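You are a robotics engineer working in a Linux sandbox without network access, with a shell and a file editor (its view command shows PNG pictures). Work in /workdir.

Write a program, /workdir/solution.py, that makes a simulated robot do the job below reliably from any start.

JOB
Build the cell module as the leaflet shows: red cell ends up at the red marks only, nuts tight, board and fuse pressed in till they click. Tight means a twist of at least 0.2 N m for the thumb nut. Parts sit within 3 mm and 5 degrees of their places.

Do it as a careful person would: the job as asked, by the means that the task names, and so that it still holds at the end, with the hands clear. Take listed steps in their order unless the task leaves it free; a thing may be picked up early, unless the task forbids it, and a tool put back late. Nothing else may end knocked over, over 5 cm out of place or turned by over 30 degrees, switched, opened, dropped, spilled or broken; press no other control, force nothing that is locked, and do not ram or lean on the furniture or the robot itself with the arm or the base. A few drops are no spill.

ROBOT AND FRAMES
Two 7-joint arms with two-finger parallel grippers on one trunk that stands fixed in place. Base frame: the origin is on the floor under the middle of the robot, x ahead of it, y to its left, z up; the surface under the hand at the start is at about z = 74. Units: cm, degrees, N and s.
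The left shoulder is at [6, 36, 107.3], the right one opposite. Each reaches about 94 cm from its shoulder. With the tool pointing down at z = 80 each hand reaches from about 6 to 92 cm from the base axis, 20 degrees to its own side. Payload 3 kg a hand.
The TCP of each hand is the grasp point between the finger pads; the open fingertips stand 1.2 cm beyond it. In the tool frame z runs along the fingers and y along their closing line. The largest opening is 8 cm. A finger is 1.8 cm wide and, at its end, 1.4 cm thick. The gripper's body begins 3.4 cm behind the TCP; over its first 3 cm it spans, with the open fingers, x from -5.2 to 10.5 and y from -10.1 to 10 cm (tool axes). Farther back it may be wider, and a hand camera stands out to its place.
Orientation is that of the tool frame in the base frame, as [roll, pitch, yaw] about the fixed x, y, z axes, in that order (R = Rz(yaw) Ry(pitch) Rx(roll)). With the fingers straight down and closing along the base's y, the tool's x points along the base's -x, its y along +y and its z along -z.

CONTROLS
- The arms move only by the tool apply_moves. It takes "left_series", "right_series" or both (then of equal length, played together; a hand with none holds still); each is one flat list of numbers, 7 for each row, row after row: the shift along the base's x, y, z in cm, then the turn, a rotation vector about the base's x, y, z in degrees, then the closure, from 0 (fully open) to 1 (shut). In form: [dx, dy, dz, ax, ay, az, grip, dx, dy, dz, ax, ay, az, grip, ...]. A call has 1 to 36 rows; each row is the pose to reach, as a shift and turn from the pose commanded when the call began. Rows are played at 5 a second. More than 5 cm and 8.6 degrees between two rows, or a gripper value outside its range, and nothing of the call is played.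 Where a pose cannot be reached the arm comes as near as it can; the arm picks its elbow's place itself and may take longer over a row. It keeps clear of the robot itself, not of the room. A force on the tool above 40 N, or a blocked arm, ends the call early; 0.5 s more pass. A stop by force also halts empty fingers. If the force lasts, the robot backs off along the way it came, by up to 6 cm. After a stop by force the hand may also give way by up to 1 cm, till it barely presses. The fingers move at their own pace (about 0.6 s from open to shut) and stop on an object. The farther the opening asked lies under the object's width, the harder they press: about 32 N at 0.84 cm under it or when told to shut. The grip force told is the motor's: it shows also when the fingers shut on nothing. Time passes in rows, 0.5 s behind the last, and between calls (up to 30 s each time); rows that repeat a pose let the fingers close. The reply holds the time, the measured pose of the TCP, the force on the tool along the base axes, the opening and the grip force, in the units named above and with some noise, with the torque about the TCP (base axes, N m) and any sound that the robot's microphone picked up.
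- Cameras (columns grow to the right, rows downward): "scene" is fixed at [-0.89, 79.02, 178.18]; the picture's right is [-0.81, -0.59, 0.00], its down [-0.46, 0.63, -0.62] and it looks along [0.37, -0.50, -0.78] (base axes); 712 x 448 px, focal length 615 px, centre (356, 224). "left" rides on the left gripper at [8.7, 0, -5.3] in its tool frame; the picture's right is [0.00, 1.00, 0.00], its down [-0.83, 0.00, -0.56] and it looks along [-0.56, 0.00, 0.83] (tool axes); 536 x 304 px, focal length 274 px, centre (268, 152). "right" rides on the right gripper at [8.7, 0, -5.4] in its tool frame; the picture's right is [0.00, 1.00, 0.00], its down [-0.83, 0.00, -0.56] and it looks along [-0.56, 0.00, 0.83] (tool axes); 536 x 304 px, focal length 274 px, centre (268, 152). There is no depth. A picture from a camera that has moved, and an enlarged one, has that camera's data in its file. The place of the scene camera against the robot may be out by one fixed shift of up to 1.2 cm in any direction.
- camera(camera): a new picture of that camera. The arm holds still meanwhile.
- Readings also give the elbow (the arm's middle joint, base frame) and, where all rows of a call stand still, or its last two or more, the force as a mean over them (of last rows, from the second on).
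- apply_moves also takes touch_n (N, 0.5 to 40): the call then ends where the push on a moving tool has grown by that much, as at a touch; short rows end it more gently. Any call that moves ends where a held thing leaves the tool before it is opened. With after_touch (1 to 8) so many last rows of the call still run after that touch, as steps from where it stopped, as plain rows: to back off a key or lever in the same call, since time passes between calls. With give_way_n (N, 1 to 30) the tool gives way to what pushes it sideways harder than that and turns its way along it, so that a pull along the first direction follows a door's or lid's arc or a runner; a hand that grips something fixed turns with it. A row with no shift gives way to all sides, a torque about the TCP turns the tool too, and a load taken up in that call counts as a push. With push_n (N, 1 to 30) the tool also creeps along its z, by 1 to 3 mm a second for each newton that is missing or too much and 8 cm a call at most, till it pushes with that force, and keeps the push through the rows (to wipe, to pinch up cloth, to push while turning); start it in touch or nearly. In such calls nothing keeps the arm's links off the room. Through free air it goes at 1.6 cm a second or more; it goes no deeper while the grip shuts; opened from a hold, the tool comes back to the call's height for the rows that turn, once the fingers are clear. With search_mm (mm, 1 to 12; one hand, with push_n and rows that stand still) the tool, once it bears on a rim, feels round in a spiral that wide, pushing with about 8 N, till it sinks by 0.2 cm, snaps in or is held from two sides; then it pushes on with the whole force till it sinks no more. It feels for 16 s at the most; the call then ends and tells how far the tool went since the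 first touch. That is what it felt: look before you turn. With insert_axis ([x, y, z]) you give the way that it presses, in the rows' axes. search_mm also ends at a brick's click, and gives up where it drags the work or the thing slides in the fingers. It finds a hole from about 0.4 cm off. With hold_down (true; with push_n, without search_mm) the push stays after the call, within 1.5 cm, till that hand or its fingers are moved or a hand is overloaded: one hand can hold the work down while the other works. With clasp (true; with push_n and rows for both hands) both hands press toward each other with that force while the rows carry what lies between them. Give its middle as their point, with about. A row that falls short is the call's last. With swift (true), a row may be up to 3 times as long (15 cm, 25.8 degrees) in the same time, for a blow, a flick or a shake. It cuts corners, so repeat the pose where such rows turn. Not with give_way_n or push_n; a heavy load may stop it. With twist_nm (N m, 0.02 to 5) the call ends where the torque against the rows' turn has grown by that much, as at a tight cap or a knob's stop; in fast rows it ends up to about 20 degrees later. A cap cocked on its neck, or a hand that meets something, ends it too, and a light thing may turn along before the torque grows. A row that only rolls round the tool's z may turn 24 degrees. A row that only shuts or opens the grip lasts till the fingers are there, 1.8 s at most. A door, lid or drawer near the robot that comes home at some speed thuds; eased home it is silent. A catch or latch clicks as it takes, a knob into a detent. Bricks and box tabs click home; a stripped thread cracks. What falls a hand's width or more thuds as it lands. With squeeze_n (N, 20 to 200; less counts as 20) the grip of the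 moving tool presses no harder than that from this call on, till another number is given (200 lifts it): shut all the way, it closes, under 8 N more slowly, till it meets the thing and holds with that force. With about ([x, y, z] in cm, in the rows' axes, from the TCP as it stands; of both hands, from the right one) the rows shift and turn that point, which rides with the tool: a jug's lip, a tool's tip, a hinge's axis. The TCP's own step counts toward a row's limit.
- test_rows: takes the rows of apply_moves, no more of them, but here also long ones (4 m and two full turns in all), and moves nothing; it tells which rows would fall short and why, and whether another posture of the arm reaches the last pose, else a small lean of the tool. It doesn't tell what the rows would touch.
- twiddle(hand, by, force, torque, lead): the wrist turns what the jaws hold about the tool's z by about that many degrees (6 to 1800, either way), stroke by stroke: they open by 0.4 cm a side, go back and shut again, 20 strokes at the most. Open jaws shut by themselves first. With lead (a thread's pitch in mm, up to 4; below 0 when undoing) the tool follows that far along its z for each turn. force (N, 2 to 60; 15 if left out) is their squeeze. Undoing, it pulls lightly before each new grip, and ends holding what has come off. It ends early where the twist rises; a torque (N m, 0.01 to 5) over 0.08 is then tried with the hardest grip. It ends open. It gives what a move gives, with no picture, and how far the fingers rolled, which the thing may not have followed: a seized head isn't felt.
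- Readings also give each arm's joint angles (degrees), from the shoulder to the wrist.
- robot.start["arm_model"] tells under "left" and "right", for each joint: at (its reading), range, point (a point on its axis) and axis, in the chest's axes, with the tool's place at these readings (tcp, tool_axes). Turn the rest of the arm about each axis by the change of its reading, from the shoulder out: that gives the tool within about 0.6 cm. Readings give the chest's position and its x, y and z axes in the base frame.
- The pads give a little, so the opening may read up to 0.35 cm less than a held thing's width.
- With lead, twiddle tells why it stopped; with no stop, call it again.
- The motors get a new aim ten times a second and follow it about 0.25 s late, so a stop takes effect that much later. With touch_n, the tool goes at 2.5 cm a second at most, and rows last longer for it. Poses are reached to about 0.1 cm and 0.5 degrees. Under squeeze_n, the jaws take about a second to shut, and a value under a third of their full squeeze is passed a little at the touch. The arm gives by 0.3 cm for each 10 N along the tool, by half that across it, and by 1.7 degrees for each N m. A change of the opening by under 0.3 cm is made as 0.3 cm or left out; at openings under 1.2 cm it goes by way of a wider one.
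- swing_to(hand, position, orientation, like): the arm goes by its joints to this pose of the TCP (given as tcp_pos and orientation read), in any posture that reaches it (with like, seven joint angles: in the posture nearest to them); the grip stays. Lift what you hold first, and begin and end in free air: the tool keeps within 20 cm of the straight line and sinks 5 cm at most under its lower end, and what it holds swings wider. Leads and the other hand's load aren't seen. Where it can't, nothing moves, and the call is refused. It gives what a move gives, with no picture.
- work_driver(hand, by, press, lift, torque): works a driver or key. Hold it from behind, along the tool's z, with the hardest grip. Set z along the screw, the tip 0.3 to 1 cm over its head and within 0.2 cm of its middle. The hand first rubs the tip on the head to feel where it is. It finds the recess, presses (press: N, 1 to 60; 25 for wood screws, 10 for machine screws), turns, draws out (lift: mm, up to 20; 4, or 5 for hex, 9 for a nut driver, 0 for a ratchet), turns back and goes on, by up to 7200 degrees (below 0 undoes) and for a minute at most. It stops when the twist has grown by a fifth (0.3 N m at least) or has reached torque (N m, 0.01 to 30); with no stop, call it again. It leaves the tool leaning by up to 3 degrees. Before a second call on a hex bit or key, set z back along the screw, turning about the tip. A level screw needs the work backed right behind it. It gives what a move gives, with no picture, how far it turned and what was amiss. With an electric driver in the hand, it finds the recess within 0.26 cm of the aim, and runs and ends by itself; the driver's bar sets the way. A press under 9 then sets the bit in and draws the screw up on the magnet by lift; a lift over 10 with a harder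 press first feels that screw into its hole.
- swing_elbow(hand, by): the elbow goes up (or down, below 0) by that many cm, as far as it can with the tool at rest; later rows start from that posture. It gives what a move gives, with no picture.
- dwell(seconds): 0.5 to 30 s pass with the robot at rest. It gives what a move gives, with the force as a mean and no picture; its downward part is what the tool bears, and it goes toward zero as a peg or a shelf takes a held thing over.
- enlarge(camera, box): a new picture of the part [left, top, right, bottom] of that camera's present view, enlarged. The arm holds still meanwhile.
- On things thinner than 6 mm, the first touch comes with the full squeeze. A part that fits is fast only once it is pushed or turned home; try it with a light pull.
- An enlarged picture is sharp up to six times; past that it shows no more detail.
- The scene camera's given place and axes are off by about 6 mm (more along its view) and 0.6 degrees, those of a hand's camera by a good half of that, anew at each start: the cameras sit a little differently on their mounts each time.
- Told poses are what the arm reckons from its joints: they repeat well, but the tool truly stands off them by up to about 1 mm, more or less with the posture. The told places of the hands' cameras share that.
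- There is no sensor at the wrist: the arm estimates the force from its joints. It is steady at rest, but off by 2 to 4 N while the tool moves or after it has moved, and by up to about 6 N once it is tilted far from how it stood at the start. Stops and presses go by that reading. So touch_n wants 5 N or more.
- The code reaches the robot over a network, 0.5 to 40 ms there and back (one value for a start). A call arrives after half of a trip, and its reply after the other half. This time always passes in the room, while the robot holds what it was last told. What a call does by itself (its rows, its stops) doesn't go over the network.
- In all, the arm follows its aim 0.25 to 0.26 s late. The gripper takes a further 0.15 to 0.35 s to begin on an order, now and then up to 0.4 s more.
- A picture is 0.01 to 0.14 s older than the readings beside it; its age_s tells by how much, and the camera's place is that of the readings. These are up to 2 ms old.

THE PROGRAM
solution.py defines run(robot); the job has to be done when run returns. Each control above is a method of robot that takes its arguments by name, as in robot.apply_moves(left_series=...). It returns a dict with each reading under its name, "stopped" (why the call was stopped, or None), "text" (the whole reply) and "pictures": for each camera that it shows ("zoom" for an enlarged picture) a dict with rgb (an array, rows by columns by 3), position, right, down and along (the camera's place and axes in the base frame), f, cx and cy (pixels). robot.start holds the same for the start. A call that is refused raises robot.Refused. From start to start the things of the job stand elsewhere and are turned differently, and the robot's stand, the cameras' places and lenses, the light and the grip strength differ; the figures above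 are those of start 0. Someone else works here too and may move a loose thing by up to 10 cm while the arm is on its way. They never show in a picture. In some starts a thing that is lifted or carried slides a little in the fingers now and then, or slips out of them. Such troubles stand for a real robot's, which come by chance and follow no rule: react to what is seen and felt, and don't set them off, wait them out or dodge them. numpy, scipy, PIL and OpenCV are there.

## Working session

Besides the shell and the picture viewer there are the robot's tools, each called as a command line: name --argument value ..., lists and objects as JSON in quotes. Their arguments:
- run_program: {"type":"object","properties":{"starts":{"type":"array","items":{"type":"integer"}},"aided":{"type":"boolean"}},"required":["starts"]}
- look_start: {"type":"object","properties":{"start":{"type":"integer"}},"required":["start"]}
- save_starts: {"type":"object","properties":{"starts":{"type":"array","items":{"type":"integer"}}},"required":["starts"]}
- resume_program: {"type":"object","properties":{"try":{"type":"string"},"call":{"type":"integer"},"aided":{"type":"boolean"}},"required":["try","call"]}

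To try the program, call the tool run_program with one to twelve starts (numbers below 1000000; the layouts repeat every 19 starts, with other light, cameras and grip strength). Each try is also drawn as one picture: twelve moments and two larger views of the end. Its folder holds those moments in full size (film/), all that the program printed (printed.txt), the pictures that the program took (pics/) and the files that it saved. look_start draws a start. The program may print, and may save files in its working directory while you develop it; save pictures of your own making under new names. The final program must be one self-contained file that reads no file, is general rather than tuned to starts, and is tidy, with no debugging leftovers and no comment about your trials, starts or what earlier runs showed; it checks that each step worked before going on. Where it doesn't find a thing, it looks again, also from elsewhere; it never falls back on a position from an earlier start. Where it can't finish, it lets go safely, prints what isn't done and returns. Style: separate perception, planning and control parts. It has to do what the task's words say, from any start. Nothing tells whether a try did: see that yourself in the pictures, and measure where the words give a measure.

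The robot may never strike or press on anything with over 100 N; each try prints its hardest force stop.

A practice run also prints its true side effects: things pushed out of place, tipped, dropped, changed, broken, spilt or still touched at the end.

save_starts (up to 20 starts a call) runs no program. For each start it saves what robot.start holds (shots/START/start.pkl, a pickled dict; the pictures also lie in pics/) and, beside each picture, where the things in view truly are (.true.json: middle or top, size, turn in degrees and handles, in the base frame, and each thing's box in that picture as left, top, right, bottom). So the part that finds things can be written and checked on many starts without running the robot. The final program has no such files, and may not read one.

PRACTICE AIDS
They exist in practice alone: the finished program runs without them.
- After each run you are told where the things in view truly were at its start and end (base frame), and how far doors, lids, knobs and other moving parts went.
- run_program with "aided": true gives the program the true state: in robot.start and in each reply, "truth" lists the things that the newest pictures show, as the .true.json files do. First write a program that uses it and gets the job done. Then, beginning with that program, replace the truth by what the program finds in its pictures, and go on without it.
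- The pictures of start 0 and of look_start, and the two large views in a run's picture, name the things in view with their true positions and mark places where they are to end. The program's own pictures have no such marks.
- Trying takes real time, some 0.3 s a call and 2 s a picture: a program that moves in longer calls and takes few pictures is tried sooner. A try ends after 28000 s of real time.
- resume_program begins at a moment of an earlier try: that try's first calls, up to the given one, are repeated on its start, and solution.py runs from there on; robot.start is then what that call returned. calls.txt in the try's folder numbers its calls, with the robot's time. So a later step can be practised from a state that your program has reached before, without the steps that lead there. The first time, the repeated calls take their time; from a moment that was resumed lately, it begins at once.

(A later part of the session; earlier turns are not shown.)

```bash
cd /workdir; cat src/50_plan.py
```

```text
# ======================================================================================
# Planning
# ======================================================================================

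DOWN = turn(y=180)
TIP = 1.2  # how far the fingertips stand beyond the TCP
RELEASE = 0.45  # how much wider than a thing the fingers open to let it go
TRAVEL_Z = TABLE_Z + 12.0  # the hands and their loads travel above this
CAMERA = shift(8.665, 0.0, -5.365) @ turn(y=-34.2) @ turn(z=90)  # a hand camera in its tool frame


@functools.lru_cache(maxsize=None)
def hand_shape(opening):
    return Shape(hand_prisms(opening, margin=0.15))


@functools.lru_cache(maxsize=None)
def finger_shape(opening):
    """The fingers as they hide things in the hand's own pictures."""
    return Shape(finger_prisms(opening, margin=0.2))


def hand_at(pose, opening):
    return Body(hand_shape(round(opening, 1)), pose)


def lowest(body):
    return apply(body.pose, body.shape.wire)[:, 2].min()


def clearance(scene, body, *without, most=1.0):
    """The gap between a body and everything else but the table, up to most."""
    points = apply(body.pose, body.shape.wire)
    low, high = points.min(0) - most, points.max(0) + most
    gap = most
    for other in scene.things(*without) + scene.room:
        corners = outline(other)
        if (corners.min(0) < high).all() and (corners.max(0) > low).all():
            gap = separation(body, other, gap)
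            if gap < 0:
                break
    return gap


def swing_and_yaw(pose):
    """Splits a tool pose into a level rotation vector, its tilt, and the yaw of the upright tool."""
    axis = np.cross(-UP, pose[:3, 2])
    swing = unit(axis) * (180.0 - tilt_of(pose))
    return swing, yaw_of(inverse(turn(*swing)) @ pose @ DOWN)


class Reach:
    """A rough model of an arm, to rank poses before the robot is asked about them."""

    WRIST, OFFSET, LIMB, MOST = 20.7, 8.8, 36.0, 70.0

    def __init__(self, model, chest):
        self.shoulder = np.array(model["point"][0]) + chest
        self.middle = -np.mean(model["range"][6]) * np.sign(np.dot(model["axis"][6], model["tool_axes"][2]))
        self.half_range = np.ptp(model["range"][6]) / 2

    def stretch(self, pose):
        """The distance from the shoulder to the wrist joint."""
        x, y, z = apply(inverse(pose), self.shoulder)
        return np.hypot(np.hypot(x, y) - self.OFFSET, z + self.WRIST)

    def roll(self, pose):
        """How far the last joint stands from the middle of its range."""
        wrist = apply(pose, [0.0, 0.0, -self.WRIST])
        line = self.shoulder - wrist
        rise = np.sqrt(max(self.LIMB ** 2 - self.stretch(pose) ** 2 / 4, 0.0))
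        elbow = wrist + line / 2 + rise * unit(UP - line * line[2] / (line @ line))
        return wrap(heading(apply(inverse(pose), elbow)) - self.middle)

    def strain(self, pose):
        """From 0 for an easy pose to infinity for one out of reach."""
        stretch, roll = self.stretch(pose), abs(self.roll(pose))
        if not 22.0 < stretch < self.MOST or roll > self.half_range - 12:
            return np.inf
        return (max(stretch - 62.0, 30.0 - stretch, 0.0) / 6) ** 2 + (roll / 150) ** 4

    def line(self, start, end, step=3.0, turn_step=12.0, eased=False):
        """Poses from start to end; the tool turns the way round that keeps the last joint in its range."""
        (swing, yaw), (last_swing, last_yaw) = swing_and_yaw(start), swing_and_yaw(end)
        round_shoulder = wrap(heading(end[:3, 3] - self.shoulder) - heading(start[:3, 3] - self.shoulder))
        expected = self.roll(end) - self.roll(start) + round_shoulder
        spin = expected + wrap(last_yaw - yaw - expected)
        size = max(length(end[:3, 3] - start[:3, 3]) / step, (abs(spin) + length(last_swing - swing)) / turn_step)
        if eased:
            count = int(size + 2.5)
            speeds = np.minimum(np.minimum(np.arange(count), np.arange(count)[::-1]) * 0.4 + 0.3, 1.0)
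            while speeds.sum() < size:
                speeds = np.insert(speeds, len(speeds) // 2, 1.0)
        else:
            speeds = np.ones(int(size) + 1)
        return [shift(*(start[:3, 3] + part * (end[:3, 3] - start[:3, 3]))) @ turn(*(swing + part * (last_swing - swing)))
                @ turn(z=yaw + part * spin) @ DOWN for part in np.cumsum(speeds) / speeds.sum()]


Load = namedtuple("Load", "shape hold")  # hold is its pose in the tool frame


def moving_bodies(pose, opening, load):
    return [hand_at(pose, opening)] + ([Body(load.shape, pose @ load.hold)] if load else [])


def above(pose, opening, load=None):
    """The pose, lifted straight up to the height for travel."""
    return raised(pose, max(0.0, TRAVEL_Z - min(lowest(body) for body in moving_bodies(pose, opening, load))))


def routes(scene, reach, start, end, opening, load=None, without=()):
    """Lists of corners that lead from start to end clear of everything: up, across and down."""
    first, last = above(start, opening, load), above(end, opening, load)
    for lift, back in ((0, 0), (4, 0), (0, 12), (9, 0), (6, 16), (16, 0), (16, 16)):
        corners = [raised(first, lift), raised(last, lift)]
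        if back:
            across = reach.line(*corners)
            corners.insert(1, shift(x=-back) @ across[len(across) // 2])
        samples = [pose for one, other in zip(corners, corners[1:]) for pose in reach.line(one, other, 2.5, 15.0)]
        bodies = [body for pose in samples for body in moving_bodies(pose, opening, load)]
        wanted = min(1.0, *(clearance(scene, hand_at(pose, opening), *without) - 0.2 for pose in (first, last)))
        if all(lowest(body) > TRAVEL_Z - 2.5 and clearance(scene, body, *without) >= wanted for body in bodies):
            yield corners + [end]


def view_pose(target, distance, yaw, lean):
    """The tool pose from which the hand camera looks at a point from that far."""
    camera = tool_pose([0, 0, 0], yaw, lean) @ CAMERA
    return tool_pose(target - distance * camera[:3, 2] - camera[:3, 3], yaw, lean)


def off_table(tool, width):
    """The tool pose, lifted as far as the fingertips need to clear the table."""
    tips = list(itertools.product((-0.9, 0.9), (-width / 2 - 1.7, width / 2 + 1.7), (TIP,)))
    return raised(tool, max(0.0, TABLE_Z + 0.12 - apply(tool, tips)[:, 2].min()))


class Grip(namedtuple("Grip", "point along width spin lean askew roll aside cost", defaults=[0.0] * 6)):
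    """A way to take a thing. The TCP goes to a point of it, and the tool's yaw stands spin degrees from its
    axis number along. Gripped askew, the thing turns to the pads; aside moves the TCP along the tool's x and up."""

    def on(self, pose):
        yaw = self.spin + self.askew + (0.0 if self.along is None else heading(pose[:3, self.along]))
        tool = tool_pose(apply(pose, self.point), yaw) @ shift(self.aside, 0.0, -1.6 * abs(self.aside))
        return off_table(tool @ turn(x=self.roll) @ turn(y=self.lean), self.width)

    def opening(self):
        """How wide the fingers stand on the way down."""
        askew = np.radians(abs(self.askew))
        return min(8.0, self.width / np.cos(askew) + 1.8 * np.tan(askew) + 0.7)


WIDTHS = {CELL: 2 * CELL_RADIUS, NUT: 2 * NUT_RADIUS, BAR: BAR_WIDTH, BOARD: BOARD_WIDTH,
          SHORT_STRIP: STRIP_WIDTH, LONG_STRIP: STRIP_WIDTH, FUSE: FUSE_WIDTH}


def upright_grips(thing):
    """Grips from above on a thing that stands as it will be mounted."""
    kind = thing.kind
    if not kind.symmetry:
        height = np.sign(thing.pose[2, 2]) * (CELL_LENGTH / 2 - 0.15) if kind is CELL else TIP + 0.25
        return [Grip((0, 0, height), None, WIDTHS[kind], spin) for spin in range(-180, 180, 15)]
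    if kind is FUSE:
        return [Grip((0, 0, FUSE_HEIGHT - 0.3), 0, FUSE_THICKNESS, spin) for spin in (0, 180)]
    places, height = {BAR: ((0, 2, -2), 0.13), BOARD: ((0, 1, -1), 0.13),
                      SHORT_STRIP: ((0, 2, -2), 0.6), LONG_STRIP: ((0, 2, -2, 7.7), 0.6)}[kind]
    plain_end = 1.0 if kind is BOARD else 0.0  # the camera measures the board best by its connector
    return [Grip((x, 0, TIP + height), 0, WIDTHS[kind], spin, cost=abs(x) / 4 + cost)
            for x in places for spin, cost in ((0, 0.0), (180, plain_end))]


def righting_grips(thing, end):
    """Slanted grips on a lying cell or fuse, after which it can be turned with that end (1 or -1) up."""
    tilt = np.degrees(np.arccos(end * thing.pose[2, 2]))
    places, most = ((2.4, 1.2), (48, 30)) if thing.kind is CELL else ((1.8,), (50, 32))
    if thing.kind is CELL and tilt < 60:
        places = (CELL_LENGTH / 2 - 0.15, *places)
    return [Grip((0, 0, end * z), 2, WIDTHS[thing.kind], spin + (180 if end < 0 else 0), sense * min(tilt, lean), cost=number / 2)
            for number, z in enumerate(places) for spin, sense, lean in zip((0, 180), (1, -1), most)]


def shifting_grips(thing):
    """All grips that can take a thing out of a tight spot and put it down elsewhere as it lies."""
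    kind, width = thing.kind, WIDTHS[thing.kind]
    if not is_lying(thing) and (kind is FUSE or not kind.symmetry):
        return [grip._replace(lean=lean, cost=abs(lean) / 20) for grip in upright_grips(thing) for lean in (0, 25, -20)]
    if kind is CELL:
        along, points = 2, [(0, 0, z) for z in (0, 1.3, -1.3, 2.6, -2.6)]
    elif kind is FUSE:
        along, points = 2, [(0, 0, 1.0), (0, 0, 1.6)]
    else:
        reach = min(kind.shape.high[0] - 1.0, 7.0)
        along, points = 0, [(x, 0, TIP) for x in np.linspace(-reach, reach, 5)]
    askews = (0, 11, -11, 22, -22) if kind is FUSE else (0, 15, -15, 30, -30, 42, -42)
    grips = [Grip(point, along, width, spin, lean, askew, roll)
             for point, spin, lean, askew, roll in itertools.product(
                 points, (0, 180), (0, 22, -22, 45), askews, (0, 12, -12) if kind is CELL else (0,))]
    if kind is CELL:
        grips += [Grip((0, 0, 0), 2, CELL_LENGTH, spin, lean, askew, 0, aside)
                  for spin, lean, askew, aside in itertools.product(
                      (90, -90), (0, 12, -12, 24, -24), (0, 8, -8), (0, 0.3, -0.3, 0.6, -0.6))]
    if kind is FUSE:
        grips += [Grip((0, 0, (FUSE_HEIGHT - BLADE_LENGTH) / 2), 2, FUSE_HEIGHT + BLADE_LENGTH, spin, 0, askew)
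                  for spin, askew in itertools.product((90, -90), askews)]
    return [grip._replace(cost=length(np.multiply(grip.point, [1, 0, kind is CELL])) / 3 + abs(grip.askew) / 12 + abs(grip.lean) / 25
                          + abs(grip.roll) / 8 + 2 * abs(grip.aside) + 0.5 * (grip.spin % 180 != 0)) for grip in grips]


def held_pose(thing, grip, tool):
    """The thing's pose in the tool frame once the pads have centred and squared it."""
    hold = inverse(tool) @ thing.pose
    point = apply(hold, grip.point)
    if thing.kind.symmetry or abs(hold[1, 2]) > 0.75:
        axis = hold[:3, np.abs(hold[1, :3]).argmax()]
        square = aligning(axis, axis * [0, 1, 0])
    else:
        square = aligning(hold[:3, 2], hold[:3, 2] * [1, 0, 1])
    return shift(*point * [1, 0, 1]) @ square @ shift(*-point) @ hold


def tool_for(kind, goal, hold, near):
    """The tool pose, of those like near, that puts the held thing at its goal."""
    if kind.symmetry:
        options = [goal @ turn(z=spin) @ inverse(hold) for spin in range(0, 360, kind.symmetry)]
        return min(options, key=lambda pose: length(rotation_between(near, pose)))
    turned = aligning((near @ hold)[:3, 2], goal[:3, 2]) @ near
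    return shift(*(goal[:3, 3] - (turned @ hold)[:3, 3])) @ turned


def tools_for(kind, goal, hold, step=15):
    """All tool poses that put the held thing at its goal."""
    first = goal @ inverse(hold)
    if not kind.symmetry and abs(goal[2, 2]) > 0.9:
        goal = shift(*goal[:3, 3]) @ turn(z=wrap(yaw_of(goal) - swing_and_yaw(first)[1])) @ shift(*-goal[:3, 3]) @ goal
    return [goal @ turn(z=spin) @ inverse(hold) for spin in range(0, 360, kind.symmetry or step)]


def levelled(thing):
    """The thing as it would rest on a level top at the origin, turned as little as it takes."""
    pose = shift(*-thing.position) @ thing.pose
    if thing.kind is CELL and is_lying(thing):
        pose = aligning(pose[:3, 2], pose[:3, 2] * [1, 1, 0]) @ pose
    else:
        axis = np.abs(pose[2, :3]).argmax()
        pose = aligning(pose[:3, axis] * np.sign(pose[2, axis]), UP) @ pose
    return raised(pose, -lowest(Body(thing.shape, pose)))


class Seat(namedtuple("Seat", "name kind support relative entry")):
    """The place of a part, relative to the base or the clamp bar. It first meets them entry cm above it."""

    def holder(self, scene):
        return scene.base if self.support is BASE else scene.stand if self.support is STAND else scene.mounted_of(BAR)[0]

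    def pose(self, scene):
        return self.holder(scene).pose @ self.relative


IN_STAND = Seat("fuse in its stand", FUSE, STAND, shift(z=STAND_TOP), BLADE_LENGTH)


def assembly_order(base, shoulder):
    """The seats in the leaflet's order. Each row is filled toward the shoulder, so that the camera sees the next pocket."""
    pockets = sorted(POCKETS, key=lambda pocket: (pocket.y, -length(apply(base.pose, [pocket.x, 0, 0]) - shoulder)))
    cells = [Seat(f"cell {round(x / PITCH) + 4} of the {'long' if y < 0 else 'short'} row", CELL, BASE,
                  shift(x, y, CELL_FOOT + CELL_LENGTH / 2) @ turn(x=0 if red_up else 180), POCKET_RIM - CELL_FOOT)
             for x, y, red_up in pockets]
    strip_z = BAR_Z - STRIP_HEIGHT
    nut_z = BAR_Z + BAR_HEIGHT
    return cells + [
        Seat("blue strip", SHORT_STRIP, BASE, shift(-PITCH / 2, ROW_Y, strip_z), 0.6),
        Seat("orange strip", LONG_STRIP, BASE, shift(0.0, -ROW_Y, strip_z), 0.6),
        Seat("clamp bar", BAR, BASE, shift(z=BAR_Z), STUD_TOP - BAR_Z),
        Seat("first nut", NUT, BAR, shift(-STUD_X, 0.0, BAR_HEIGHT), STUD_TOP - nut_z),
        Seat("second nut", NUT, BAR, shift(STUD_X, 0.0, BAR_HEIGHT), STUD_TOP - nut_z),
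        Seat("board", BOARD, BAR, shift(BOARD_X, 0.0, PAD_TOP), 0.6),
        Seat("fuse", FUSE, BAR, shift(HOLDER_X, 0.0, HOLDER_TOP) @ turn(z=90), BLADE_LENGTH)]


Pick = namedtuple("Pick", "cost arm grip pose hold")
Move = namedtuple("Move", "cost arm thing grip pick place goal seat")  # seat is None for a spot on the table


class Planner:
    """Chooses the arm, the grip and the poses for moving a thing."""

    LEAST_GAP = 0.05

    def __init__(self, scene, arms, failed):
        self.scene, self.arms, self.failed, self.gaps = scene, arms, failed, {}

    def cost(self, arm, pose, opening, thing):
        """How awkward a pose of the hand is; infinite where it is out of reach or touches something."""
        strain = arm.reach.strain(pose)
        if strain == np.inf:
            return strain
        key = (thing, round(opening, 1), *np.round(pose[:3].ravel(), 2))
        if key not in self.gaps:
            hand = hand_at(pose, opening)
            self.gaps[key] = clearance(self.scene, hand, thing, most=0.6) if lowest(hand) > TABLE_Z else -1.0
        gap = self.gaps[key]
        return strain + 6 * (0.6 - gap) ** 2 if gap > self.LEAST_GAP else np.inf

    def picks(self, thing, grips, most=16):
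        """The best ways to take the thing, some for each arm."""
        picks = []
        for arm in self.arms:
            own = []
            for grip in sorted(grips, key=lambda one: one.cost):
                if len(own) >= most and grip.cost > own[most - 1].cost:
                    break
                pose = grip.on(thing.pose)
                across = max(0.0, -np.sign(arm.reach.shoulder[1]) * pose[1, 3])
                tries = sum(move.arm is arm and length(offset_from(move.pick, pose) / [1, 1, 1, 20, 20, 20]) < 0.6
                            for move in self.failed)
                cost = grip.cost + self.cost(arm, pose, grip.opening(), thing) + across / 10 + 0.5 * arm.parked + tries ** 2
                if cost < np.inf and separation(hand_at(pose, grip.opening()), thing) > 0:
                    own = sorted([*own, Pick(cost, arm, grip, pose, held_pose(thing, grip, pose))], key=lambda pick: pick.cost)
            picks += own[:most]
        return picks

    def places(self, arm, thing, hold, width, goal):
        """(cost, pose) for each pose of the hand that sets the held thing at its goal."""
        for pose in tools_for(thing.kind, goal, hold):
            lifted = off_table(pose, width)
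            if tilt_of(pose) > 115 and lifted[2, 3] - pose[2, 3] < 0.35:
                cost = self.cost(arm, lifted, width + RELEASE, thing)
                if cost < np.inf:
                    yield cost, lifted

    def moves(self, thing, picks, goal, seat=None):
        moves = []
        for cost, arm, grip, pick, hold in picks:
            for more, place in self.places(arm, thing, hold, grip.width, goal):
                turning = abs(arm.reach.roll(place) - arm.reach.roll(pick)) / 300
                if thing.kind is not CELL or not seat or abs(place[:3, 0] @ self.scene.base.pose[:3, 0]) > 0.99:
                    moves.append(Move(cost + more + turning, arm, thing, grip, pick, place, goal, seat))
        return moves

    def free_spots(self, thing, room, most):
        """Points of the table with that much room round them, those near the thing and the module first."""
        scene = self.scene
        xs, ys = (np.arange(low + room + 1, high - room - 1, 2.0) for low, high in zip(scene.low, scene.high))
        spots = np.array(list(itertools.product(xs, ys))).reshape(-1, 2)
        taken = np.vstack([apply(other.pose, other.shape.wire[::3])[:, :2] for other in scene.things(thing)])
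        gaps = cKDTree(taken).query(spots)[0]
        away = np.linalg.norm(spots - (thing.position[:2] + scene.base.position[:2]) / 2, axis=1)
        chosen = []
        for index in np.argsort(away / 8 - np.minimum(gaps, 9)):
            spot = spots[index]
            if gaps[index] > room and spot[0] < scene.leaflet.position[0] - room and all(length(spot - other) > 5 for other in chosen):
                chosen.append(spot)
        return chosen[:most]

    def table_goals(self, thing, rest, most=8):
        """Poses on free parts of the table in which the thing rests in that way."""
        turns = [0] if not thing.kind.symmetry and abs(rest[2, 2]) > 0.9 else sorted(range(-150, 181, 30), key=abs)
        for (x, y), yaw in itertools.product(self.free_spots(thing, 4.0, most), turns):
            goal = flat_pose(x, y, yaw) @ rest
            body = Body(thing.shape, goal)
            corners = outline(body)[:, :2]
            on_table = (corners > self.scene.low + 2).all() and (corners < self.scene.high - 2).all()
            if on_table and clearance(self.scene, body, thing, most=2.0) >= 2.0:
                yield goal

    def shifting(self, thing, seat):
        """(grips, goals, seat) for putting the thing elsewhere as it rests; a cell with the wrong end up is laid down."""
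        if thing.kind is CELL and seat and thing.pose[2, 2] * seat.relative[2, 2] < 0 and not is_lying(thing):
            grips = [grip._replace(point=np.multiply(grip.point, 0.7), lean=-42) for grip in upright_grips(thing)]
            return grips, self.table_goals(thing, CELL.rests[2]), None
        return shifting_grips(thing), self.table_goals(thing, levelled(thing)), None

    def righting(self, thing, seat):
        """(grips, goals, seat) for standing up a lying cell on the table, or the fuse in its stand."""
        if is_lying(thing) and thing.kind is FUSE and self.scene.stand:
            return righting_grips(thing, 1), [IN_STAND.pose(self.scene)], IN_STAND
        if is_lying(thing) and thing.kind is CELL:
            end = np.sign(seat.relative[2, 2])
            return righting_grips(thing, end), self.table_goals(thing, CELL.rests[int(end < 0)]), None
        return [], [], None

    def first_moves(self, thing, seat, stages, held=()):
        """Moves that begin a way through the stages to the seat. held is the pick of a thing already in a hand."""
        if not stages:
            goal = seat.pose(self.scene)
            grips = upright_grips(thing) if thing.pose[:3, 2] @ goal[:3, 2] > 0.9 else []
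            if thing.kind in (CELL, FUSE) and is_lying(thing):
                grips = righting_grips(thing, np.sign(goal[2, 2]))
            return self.moves(thing, held or self.picks(thing, grips), goal, seat)
        grips, goals, stop = stages[0](thing, seat)
        start, picks, found = thing.pose, held or self.picks(thing, grips), []
        for goal in goals if picks else ():
            thing.pose = goal
            after = [move.cost for move in self.first_moves(thing, seat, stages[1:])] if seat else [0.0]
            thing.pose = start
            moves = after and self.moves(thing, picks, goal, stop)
            if moves:
                found.append([move._replace(cost=move.cost + min(after)) for move in moves])
            if len(found) >= 8:
                break
        return sum(found, [])

    def ways(self, things, seat, held=()):
        """Lists of moves that take one of the things toward the seat; the first lists get there in the fewest moves."""
        for stages in ((), (self.righting,), (self.shifting,), (self.shifting, self.righting)):
            for group in (things[:3], things[3:]):
                yield [move for thing in group for move in self.first_moves(thing, seat, stages, held)]

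    def clearing(self, things, held=()):
        """Moves that only put one of the things on a free part of the table."""
        yield [move for thing in things for move in self.first_moves(thing, None, (self.shifting,), held)]

    def choices(self, seat, start_over=False):
        """Lists of moves toward filling the seat, the best first. What lies in the way is dealt with before."""
        goal, blocking = seat.pose(self.scene), self.scene.in_the_way()
        things = sorted((thing for thing in self.scene.loose if thing.kind is seat.kind),
                        key=lambda thing: length(thing.position - goal[:3, 3]))
        fitting = [thing for thing in things if thing.pose[:3, 2] @ goal[:3, 2] > -0.9]
        held = [Pick(0.0, arm, arm.grip, arm.pose, arm.hold) for arm in self.arms if arm.load]
        if held:
            load = held[0].arm.load
            going_on = load.kind is seat.kind and not start_over and not blocking
            lists = [self.ways([load] if going_on else [], seat, held), self.clearing([load], held)]
        else:
            lists = [self.ways([thing for thing in fitting if blocking == [thing]], seat), self.clearing(blocking),
                     self.ways(fitting or things, seat)]
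        return (sorted(moves, key=lambda move: move.cost) for moves in itertools.chain(*lists) if moves)
```

```bash
cd /workdir; cat src/30_survey.py; cat dev/build.sh dev/h_common.py dev/h2.py
```

```text
# ======================================================================================
# Perception: finding the things on the table
# ======================================================================================

GRID = 3.0  # map cells in a cm
MAP_LOW, MAP_HIGH = np.array([12.0, -80.0]), np.array([105.0, 70.0])
LEAST_GAIN = 0.15
Layer = namedtuple("Layer", "paint upward height weights")


class Thing(Body):
    def __init__(self, kind, pose):
        super().__init__(kind.shape, pose)
        self.kind, self.seat, self.astray = kind, None, False


def likeness(colours, paint, upward=1.0):
    """From 1 for the own colour of a paint, given by index, down to 0 for one that it cannot show."""
    alike = np.exp(-0.5 * np.square((colours - shaded(paint, upward)) / PAINT_SPREAD[paint]).sum(-1))
    return np.where(paint == PAINT_INDEX["unknown"], np.float32(0.4), alike)


def balanced(picture):
    """The picture's colours with the light's strength and cast taken out, going by the table."""
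    colours = picture.colours[::4, ::4].reshape(-1, 3)
    nominal = colour_space(PAINTS["table"][0])
    table = nominal
    for width in (0.2, 0.12, 0.1):
        alike = np.linalg.norm(colours[:, 1:] - table[1:], axis=1) < width
        if alike.mean() < 0.03:
            return picture.colours
        table = np.median(colours[alike], axis=0)
    return picture.colours - table + nominal


class Canvas:
    """A picture, with how well the things drawn into it so far explain each of its pixels."""

    def __init__(self, picture, stride=1):
        self.picture, self.stride, self.eye = picture, stride, picture.pose[:3, 3]
        self.colours = balanced(picture)[::stride, ::stride]
        self.pixels = np.dstack(np.meshgrid(*(np.arange(0, count, stride) + 0.5 for count in picture.size)))
        self.rays = picture.rays(self.pixels)
        self.depth = (TABLE_Z - self.eye[2]) / np.minimum(self.rays[..., 2], -1e-3)
        self.explained = likeness(self.colours, PAINT_INDEX["table"])
        self.open = np.ones(self.depth.shape, np.float32)
        for rider in picture.riders:
            self.draw(rider, screen=True)

    def render(self, body):
        """The pixels where the body would show, with its depth and its likeness there."""
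        corners = self.picture.project(apply(body.pose, body.shape.bounds))
        low, high = (np.clip(end / self.stride, 0, self.depth.shape[::-1]).astype(int)
                     for end in (corners.min(0), corners.max(0) + self.stride))
        rows, columns = (grid.ravel() for grid in np.mgrid[low[1]:high[1], low[0]:high[0]])
        back = inverse(body.pose)
        depth, paint, normal = body.shape.cast(apply(back, self.eye), self.rays[rows, columns] @ back[:3, :3].T)
        front = depth < self.depth[rows, columns]
        where = rows[front], columns[front]
        return where, depth[front], likeness(self.colours[where], paint[front], normal[front] @ body.pose[2, :3])

    def draw(self, body, screen=False):
        """Adds a body. Nothing is searched for where a screen shows."""
        where, depth, alike = self.render(body)
        self.depth[where], self.explained[where] = depth, alike
        if screen:
            self.open[where], self.explained[where] = 0.0, np.maximum(alike, 0.3)

    def rewards(self, paints):
        """For each pixel, how much better each of the paints would explain it."""
        return np.dstack([likeness(self.colours, paint, 0.7) - self.explained for paint in paints])

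    def sight(self, points):
        """The rows and columns of points, and whether the camera would see them there."""
        pixels = self.picture.project(points)
        columns, rows = np.moveaxis(np.clip(pixels / self.stride, 0, np.array(self.depth.shape[::-1]) - 1).astype(int), -1, 0)
        near = np.square(points - self.eye).sum(-1) < np.square(self.depth[rows, columns] + 0.2)
        return rows, columns, near & self.picture.shows(pixels)


def gain(canvases, body, mean=True):
    """How much better its pixels are explained with the body than without."""
    total, count = 0.0, 0
    for canvas in canvases:
        where, _, alike = canvas.render(body)
        total, count = total + (alike - canvas.explained[where]).sum(), count + len(alike)
    return total / max(count, 100) if mean else total


def hunt(canvases, body, spreads, count=1200):
    """The pose that explains the pictures best, of many drawn ever more closely round the best so far."""
    random, (points, paints, normals) = np.random.default_rng(0), body.shape.skin
    used, layer = np.unique(paints, return_inverse=True)
    rewards, poses = [canvas.rewards(used) for canvas in canvases], body.pose[None]
    for scale in 0.65 ** np.arange(9):
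        steps = scale * random.multivariate_normal(np.zeros(6), spreads, count)
        changes = np.tile(np.eye(4), (count, 1, 1))
        changes[:, :3, :3], changes[:, :3, 3] = Rotation.from_rotvec(steps[:, 3:], degrees=True).as_matrix(), steps[:, :3]
        poses = np.vstack([poses, poses[np.arange(count) % len(poses)] @ changes])
        axes = poses[:, :3, :3].transpose(0, 2, 1)
        spots, facing, scores = points @ axes + poses[:, None, :3, 3], normals @ axes, 0.0
        for canvas, reward in zip(canvases, rewards):
            (rows, columns, seen), back = canvas.sight(spots), canvas.eye - spots
            area = np.maximum((back * facing).sum(-1), 0) / np.square(back).sum(-1) ** 1.5 * canvas.picture.focal ** 2
            worth = reward[rows, columns, layer]
            scores = scores + (seen * area * np.maximum(worth, (1.1 - scale) * worth)).sum(1)
        poses = poses[np.argsort(-scores)[:40]]
    return poses[0]


class Finder:
    """Searches a top view, made of several pictures, for things that those drawn so far leave unexplained."""

    def __init__(self, pictures):
        self.pictures, self.canvases, self.drawn = pictures, [Canvas(picture) for picture in pictures], []
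        self.low, self.high = MAP_LOW, MAP_HIGH

    def top_view(self, images, height):
        """The mean of one image for each picture, laid flat at a height over the table; rows run along y."""
        xs, ys = np.meshgrid(*(np.arange(low, high, 1 / GRID) for low, high in zip(self.low, self.high)))
        points = np.dstack([xs, ys, np.full_like(xs, TABLE_Z + height)])
        total, weight = 0.0, 0.0
        for canvas, image in zip(self.canvases, images):
            where = (canvas.picture.project(points) - 0.5).astype(np.float32)
            total = total + cv2.remap(image * canvas.open, where, None, cv2.INTER_LINEAR)
            weight = weight + cv2.remap(canvas.open, where, None, cv2.INTER_LINEAR)
        return total / np.maximum(weight, 1.0)

    def find_table(self):
        """Narrows the search to the table top, and gives its near right and far left corners."""
        seen = (self.top_view([canvas.explained for canvas in self.canvases], 0.0) > 0.3).astype(np.uint8)
        seen = cv2.morphologyEx(seen, cv2.MORPH_OPEN, np.ones((5, 5), np.uint8))
        count, _, stats, _ = cv2.connectedComponentsWithStats(seen)
        pieces = stats[1:count][stats[1:count, cv2.CC_STAT_AREA] > 150 * GRID ** 2]
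        if not len(pieces):
            raise Lost("the table")
        self.narrow(*(self.low + corner / GRID for corner in (pieces[:, :2].min(0), (pieces[:, :2] + pieces[:, 2:4]).max(0))))
        return self.low, self.high

    def narrow(self, low, high):
        self.low, self.high = low, high
        for canvas in self.canvases:
            spots = canvas.picture.on_level(canvas.pixels, TABLE_Z)[..., :2]
            canvas.explained[((spots < low) | (spots > high)).any(-1)] = 0.3

    def add(self, body, screen=False):
        self.drawn.append(body)
        for canvas in self.canvases:
            canvas.draw(body, screen)

    def candidates(self, kind, rest, most):
        """The poses at which the kind's top view, resting in that way, fits best."""
        layers = top_layers(kind, rest)
        views = [self.top_view([likeness(canvas.colours, layer.paint, layer.upward) - canvas.explained
                                for canvas in self.canvases], layer.height) for layer in layers]
        size = len(layers[0].weights)
        span = 360 if tilt_of(rest) % 180 > 1 else kind.symmetry
        yaws = np.arange(0, max(span, 1), min(15.0, np.degrees(0.8 / kind.shape.radius)))
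        if kind is LEAFLET:
            yaws = np.arange(-12.0, 13.0, 2.0)
        scores = []
        for yaw in yaws:
            spin = cv2.getRotationMatrix2D((size // 2, size // 2), -yaw, 1.0)
            kernels = [cv2.warpAffine(np.float32(layer.weights), spin, (size, size)) for layer in layers]
            scores.append(sum(cv2.filter2D(view, -1, kernel, borderType=cv2.BORDER_CONSTANT)
                              for view, kernel in zip(views, kernels)))
        scores = np.array(scores)
        peaks = np.argwhere((scores == maximum_filter(scores, 5, mode="wrap")) & (scores > 0.08))
        peaks = peaks[np.argsort(-scores[tuple(peaks.T)])][:most]
        return [flat_pose(*(self.low + np.array([column, row]) / GRID), yaws[turned]) @ rest for turned, row, column in peaks]

    def find(self, kind, count, floor=lambda pose: 0.0, guesses=()):
        """Up to count things of a kind. floor gives the height of what lies under a pose."""
        poses = [raised(pose, floor(pose)) for rest in kind.rests for pose in self.candidates(kind, rest, 2 * count + 3)]
        gains = {thing: gain(self.canvases, thing) for thing in (Thing(kind, pose) for pose in [*poses, *guesses])}
        found, fitted = [], set()
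        while gains and len(found) < count:
            thing = max(gains, key=lambda one: gains[one] + 0.1 * (one not in fitted))
            if gains[thing] < (LEAST_GAIN if thing in fitted else LEAST_GAIN / 2):
                del gains[thing]
            elif thing not in fitted:
                fitted.add(thing)
                reach, rounds = (1.5, 8) if kind is LEAFLET else (0.6, 4)
                share = fit(self.pictures, {thing: resting_doubt(thing, reach)}, self.drawn, reach, rounds)
                thing.agreement = share  #D
                gains[thing] = gain(self.canvases, thing) * (share > 0.25 and self.has_room(thing))
            else:
                if kind.symmetry == 360 and gain(self.canvases, Thing(kind, thing.pose @ turn(z=180))) > gains[thing]:
                    thing.pose = thing.pose @ turn(z=180)
                found.append(thing)
                self.add(thing, screen=kind is LEAFLET)
                thing.gain = gains[thing]  #D
                del gains[thing]
                for other in gains:
                    if length(other.position - thing.position) < 12 and len(found) < count and gains[other]:
                        gains[other] = gain(self.canvases, other) * (separation(other, thing) > -0.5)
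        return found

    def has_room(self, thing):
        return all(separation(thing, other) > -1.0 for other in self.drawn)

    def hot_spots(self, kind, most):
        """The points over the table where the pictures agree best on an unexplained patch of the kind's colours."""
        paints, counts = np.unique(kind.shape.skin[1], return_counts=True)
        axes = [np.arange(low, high) for low, high in zip([*self.low, TABLE_Z + 0.5], [*self.high, TABLE_Z + 13])]
        points, scores = np.stack(np.meshgrid(*axes, indexing="ij"), -1), 0.0
        for canvas in self.canvases:
            rows, columns, seen = canvas.sight(points)
            reward = canvas.rewards(paints[counts > 0.15 * counts.sum()]).max(-1)
            scores = scores + seen * np.maximum(reward, 0.3 * reward)[rows, columns]
        scores = gaussian_filter(scores, 0.7)
        peaks = (scores == maximum_filter(scores, 5)) & (scores > 0.1)
        return points[peaks][np.argsort(-scores[peaks])][:most]

    def best_near(self, thing, shift_doubt, turn_doubt):
        """The thing at whatever pose near its own fits best, whichever way up."""
        pose = hunt(self.canvases, thing, np.diag(np.square([shift_doubt] * 3 + [turn_doubt] * 3)))
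        middle = shift(*(thing.shape.low + thing.shape.high) / 2)
        flips = [turn(y=180)] if not thing.kind.symmetry else [turn(x=180), turn(y=180), turn(z=180)]
        rivals = [Thing(thing.kind, pose @ middle @ flip @ inverse(middle)) for flip in (np.eye(4), *flips)]
        for rival in rivals:
            fit(self.pictures, {rival: [0.3, 0.3, 0.3, 5.0, 5.0, 5.0]}, self.drawn, reach=0.4, rounds=6)
        return max(rivals, key=lambda rival: gain(self.canvases, rival, mean=False))

    def find_astray(self, kind, guesses):
        """A thing that may have fallen anywhere and lie anyhow, or None. guesses are doubtful finds of it."""
        rivals = [self.best_near(Thing(kind, shift(*spot)), 0.8 + kind.shape.radius / 4, 100.0) for spot in self.hot_spots(kind, 2)]
        scores = {thing: gain(self.canvases, thing, mean=False) * (1.15 if thing in guesses else 1.0)
                  for thing in [*rivals, *guesses] if gain(self.canvases, thing) > LEAST_GAIN}
        thing = max(scores, key=scores.get, default=None)
        print("   astray", kind.name, [(t in guesses, np.round(t.position, 1), round(tilt_of(t.pose)), round(v), round(agreement(self.pictures, [t], self.drawn), 2)) for t, v in scores.items()])  #D
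        if thing:
            thing.astray = thing not in guesses
            self.add(thing)
        return thing


def is_lying(thing):
    """Whether a thing has fallen over; a cell that leans counts, too."""
    return abs(tilt_of(thing.pose) - 90) < (78 if thing.kind is CELL else 45)


def resting_doubt(thing, reach):
    """The doubt about a thing at rest; one that has fallen may be propped on something."""
    height, tilt = (0.25, 5.0) if is_lying(thing) or thing.astray else (0.06, 0.3)
    return doubt(thing.pose, [reach, reach, height, tilt, tilt, 6.0])


def top_layers(kind, rest):
    """The kind as seen from above, in layers of one paint and height each.

    A last layer rings it and counts against it, so that a part is not found inside a larger patch of its colour.
    """
    reach = int(np.linalg.norm(apply(rest, kind.shape.wire)[:, :2], axis=1).max() * GRID) + 4
    xs, ys = np.mgrid[-reach:reach + 1, -reach:reach + 1][::-1] / GRID
    back, eye = inverse(rest), 1000 * UP
    rays = unit(np.column_stack([xs.ravel(), ys.ravel(), np.zeros(xs.size)]) - eye)
    depth, paints, _ = kind.shape.cast(apply(back, eye), rays @ back[:3, :3].T)
    covered = np.isfinite(depth).reshape(xs.shape)
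    heights = np.where(covered, (eye[2] + np.nan_to_num(depth, posinf=0) * rays[:, 2]).reshape(xs.shape), np.inf)
    paints, layers = paints.reshape(xs.shape), []
    ceiling = 7.5 if kind is LEAFLET else 13.5
    for paint, level in itertools.product(np.unique(paints[covered]), np.arange(0, ceiling, 1.5)):
        mask = (paints == paint) & (heights >= level) & (heights < level + 1.5)
        if mask.sum() > 0.01 * covered.sum():
            layers.append(Layer(paint, 1.0, heights[mask].mean(), mask))
    if kind is CELL and heights.min() > 3:
        core = np.hypot(xs, ys) < 0.8
        layers += [Layer(PAINT_INDEX["green"], 0.0, height, core) for height in (2.2, 3.5, 4.8)]
    area = sum(layer.weights.sum() for layer in layers)
    ring = cv2.dilate(np.uint8(heights < ceiling), np.ones((7, 7), np.uint8)).astype(bool) & ~covered
    against = max(layers, key=lambda layer: layer.weights.sum())._replace(weights=-0.3 * ring / ring.sum())
    if kind is LEAFLET:
        against = against._replace(height=0.0, weights=3 * against.weights)
    return [layer._replace(weights=layer.weights / area) for layer in layers] + [against]
#!/bin/bash
# build.sh [harness [upto [state.pkl]]]: solution.py = src/*.py (+ dev harness); without harness the #D lines are stripped
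cd /workdir
if [ -n "$1" ]; then cat src/*.py dev/h_common.py dev/$1.py > solution.py; echo "UPTO=${2:-99}" >> solution.py
  if [ -n "$3" ]; then python3 -c "import sys,zlib,base64;print('STATE=',base64.b64encode(zlib.compress(open(sys.argv[1],'rb').read())))" $3 >> solution.py; fi
else cat src/*.py | grep -v '#D$' > solution.py; fi
python3 dev/lint.py; wc -l solution.py


# ---- dev harness
import pickle, time, traceback, base64, zlib
np.set_printoptions(precision=2, suppress=True, linewidth=200)
_fit, _count = fit, [0]
_nm = lambda b: getattr(getattr(b, 'kind', None), 'name', None)
_K = {k.name: k for k in list(globals().values()) if isinstance(k, Kind)}
def _pic(p):
    return dict(rgb=p.rgb, f=p.focal, cx=p.centre[0], cy=p.centre[1], position=p.told[:3, 3], right=p.told[:3, 0], down=p.told[:3, 1], along=p.told[:3, 2], mount=p.mount.pose, tool=p.riders[0].pose, open=-2 * p.riders[0].shape.low[1] - 5.4, riders=[(_nm(b), b.pose) for b in p.riders[1:]])
def fit(pictures, spreads, others=(), reach=0.6, rounds=6, **k):
    before = {t: t.pose for t in spreads}
    share = _fit(pictures, spreads, others, reach, rounds, **k)
    if 0 < len(pictures) <= 3 and rounds > 6 or k:
        _count[0] += 1
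        bodies = [t for t in spreads if isinstance(t, Body)]
        print('  [%d]' % _count[0], end='')
        pickle.dump(dict(pics=[_pic(p) for p in pictures],
                         free=[(_nm(b).replace('module', 'base'), before[b], b.pose, spreads[b]) for b in bodies], others=[(_nm(b), b.pose) for b in others if b not in bodies and _nm(b)], reach=reach), open('fit%03d.pkl' % _count[0], 'wb'))
    return share
class Counted:
    def __init__(self, robot, state=None):
        self._r, self.n, self.Refused = robot, 0, robot.Refused
        self.start = dict(robot.start)
        if state:
            self.start.update(state['start']); self.n = state['n']
    def __getattr__(self, name):
        def f(**k):
            self.n += 1
            r = getattr(self._r, name)(**k)
            self.last = r
            if name == 'test_rows' and 'fall short' in r['text']: print('   call', self.n, 'test:', r['text'][:260])
            if r.get('stopped') or r.get('heard'): print('   call', self.n, name, 'STOP', (r.get('stopped') or '').replace('the force on the tool changed by as much as was asked; the commanded pose now lies on the row\'s line, as far along as the tool got', 'touch'), '| sound', r.get('heard'))
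            return r
        return f
def save_state(job, robot, done):
    S = job.scene; T = lambda t: t and (t.kind.name, t.pose)
    p0 = robot.start['pictures']
    st = dict(measured=1, n=robot.n, done=done, low=S.low, high=S.high, fixed=[T(t) for t in (S.leaflet, S.base, S.tray, S.stand)], loose=[T(t) for t in S.loose], mounted=[T(t) for t in S.mounted], seats=[t.seat.name for t in S.mounted], order=[t.name for t in job.seats],
              arms=[dict(mount=a.mount.pose, bias=a.bias, parked=a.parked, asked=a.asked, load=T(a.load), hold=a.hold, grip=a.grip and tuple(a.grip)) for a in job.arms],
              start=dict(arm_model=robot.start['arm_model'], pictures={k: dict(f=p0[k]['f'], position=[0,0,0], right=[1,0,0], down=[0,1,0], along=[0,0,1], rgb=np.zeros(p0[k]['rgb'].shape[:2] + (0,))) for k in ('left', 'right')}))
    pickle.dump(st, open('state%04d.pkl' % robot.n, 'wb'))
def begin(robot):
    st = pickle.loads(zlib.decompress(base64.b64decode(STATE))) if 'STATE' in globals() else None
    robot = Counted(robot, st); job = Job(robot); S = job.scene
    if not st:
        job.get_to_know(); save_state(job, robot, 0)
        print(S.low, S.high, len(S.things()), 'things')
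        return robot, job, 0
    T = lambda t: t and Thing(_K[t[0]], t[1])
    S.set_table(st['low'], st['high']); S.leaflet, S.base, S.tray, S.stand = map(T, st['fixed']); S.loose = list(map(T, st['loose']))
    N = {t.name: t for t in assembly_order(S.base, job.arms[0].reach.shoulder)}; job.seats = [N[n] for n in st['order']]
    for t, n in zip(st['mounted'], st['seats']):
        x = T(t); S.mount(x, N[n])
        if st.get('measured'): x.pose = t[1]; S.mounted[x] = inverse(S.base.pose) @ t[1]
    for a, d in zip(job.arms, st['arms']):
        a.bias = d['bias']; a.read(robot.start)
        a.mount.pose, a.parked, a.asked, a.load, a.hold, a.grip = d['mount'], d['parked'], d['asked'], T(d['load']), d['hold'], d['grip'] and Grip(*d['grip'])
    return robot, job, st['done']
def run(robot):
    t0=time.time();robot,job,done=begin(robot);adv,rec=job.advance,job.recover
    if done<0: job.recover(0)
    if 'PRE' in globals(): PRE(job)
    class Done(Exception): pass
    def advance(seat,**kw):
        save_state(job,robot,0)
        k=[s.name for s in job.seats].index(seat.name)
        if k>=UPTO: raise Done
        print('==',k,seat.name,'call',robot.n,'real %.0f'%(time.time()-t0));adv(seat,**kw)
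    def recover(n):
        save_state(job,robot,-1);print('== recover',n,'call',robot.n)
        if n>=globals().get('MOSTREC',3): raise Done
        rec(n);print('   loose',[(t.kind.name,*np.round(t.position,1).tolist(),round(tilt_of(t.pose))) for t in job.scene.loose])
    job.advance,job.recover=advance,recover
    try: job.build();save_state(job,robot,0)
    except Done: pass
    print('END call',robot.n,[s.name for s in job.scene.empty(job.seats)][:1])
```

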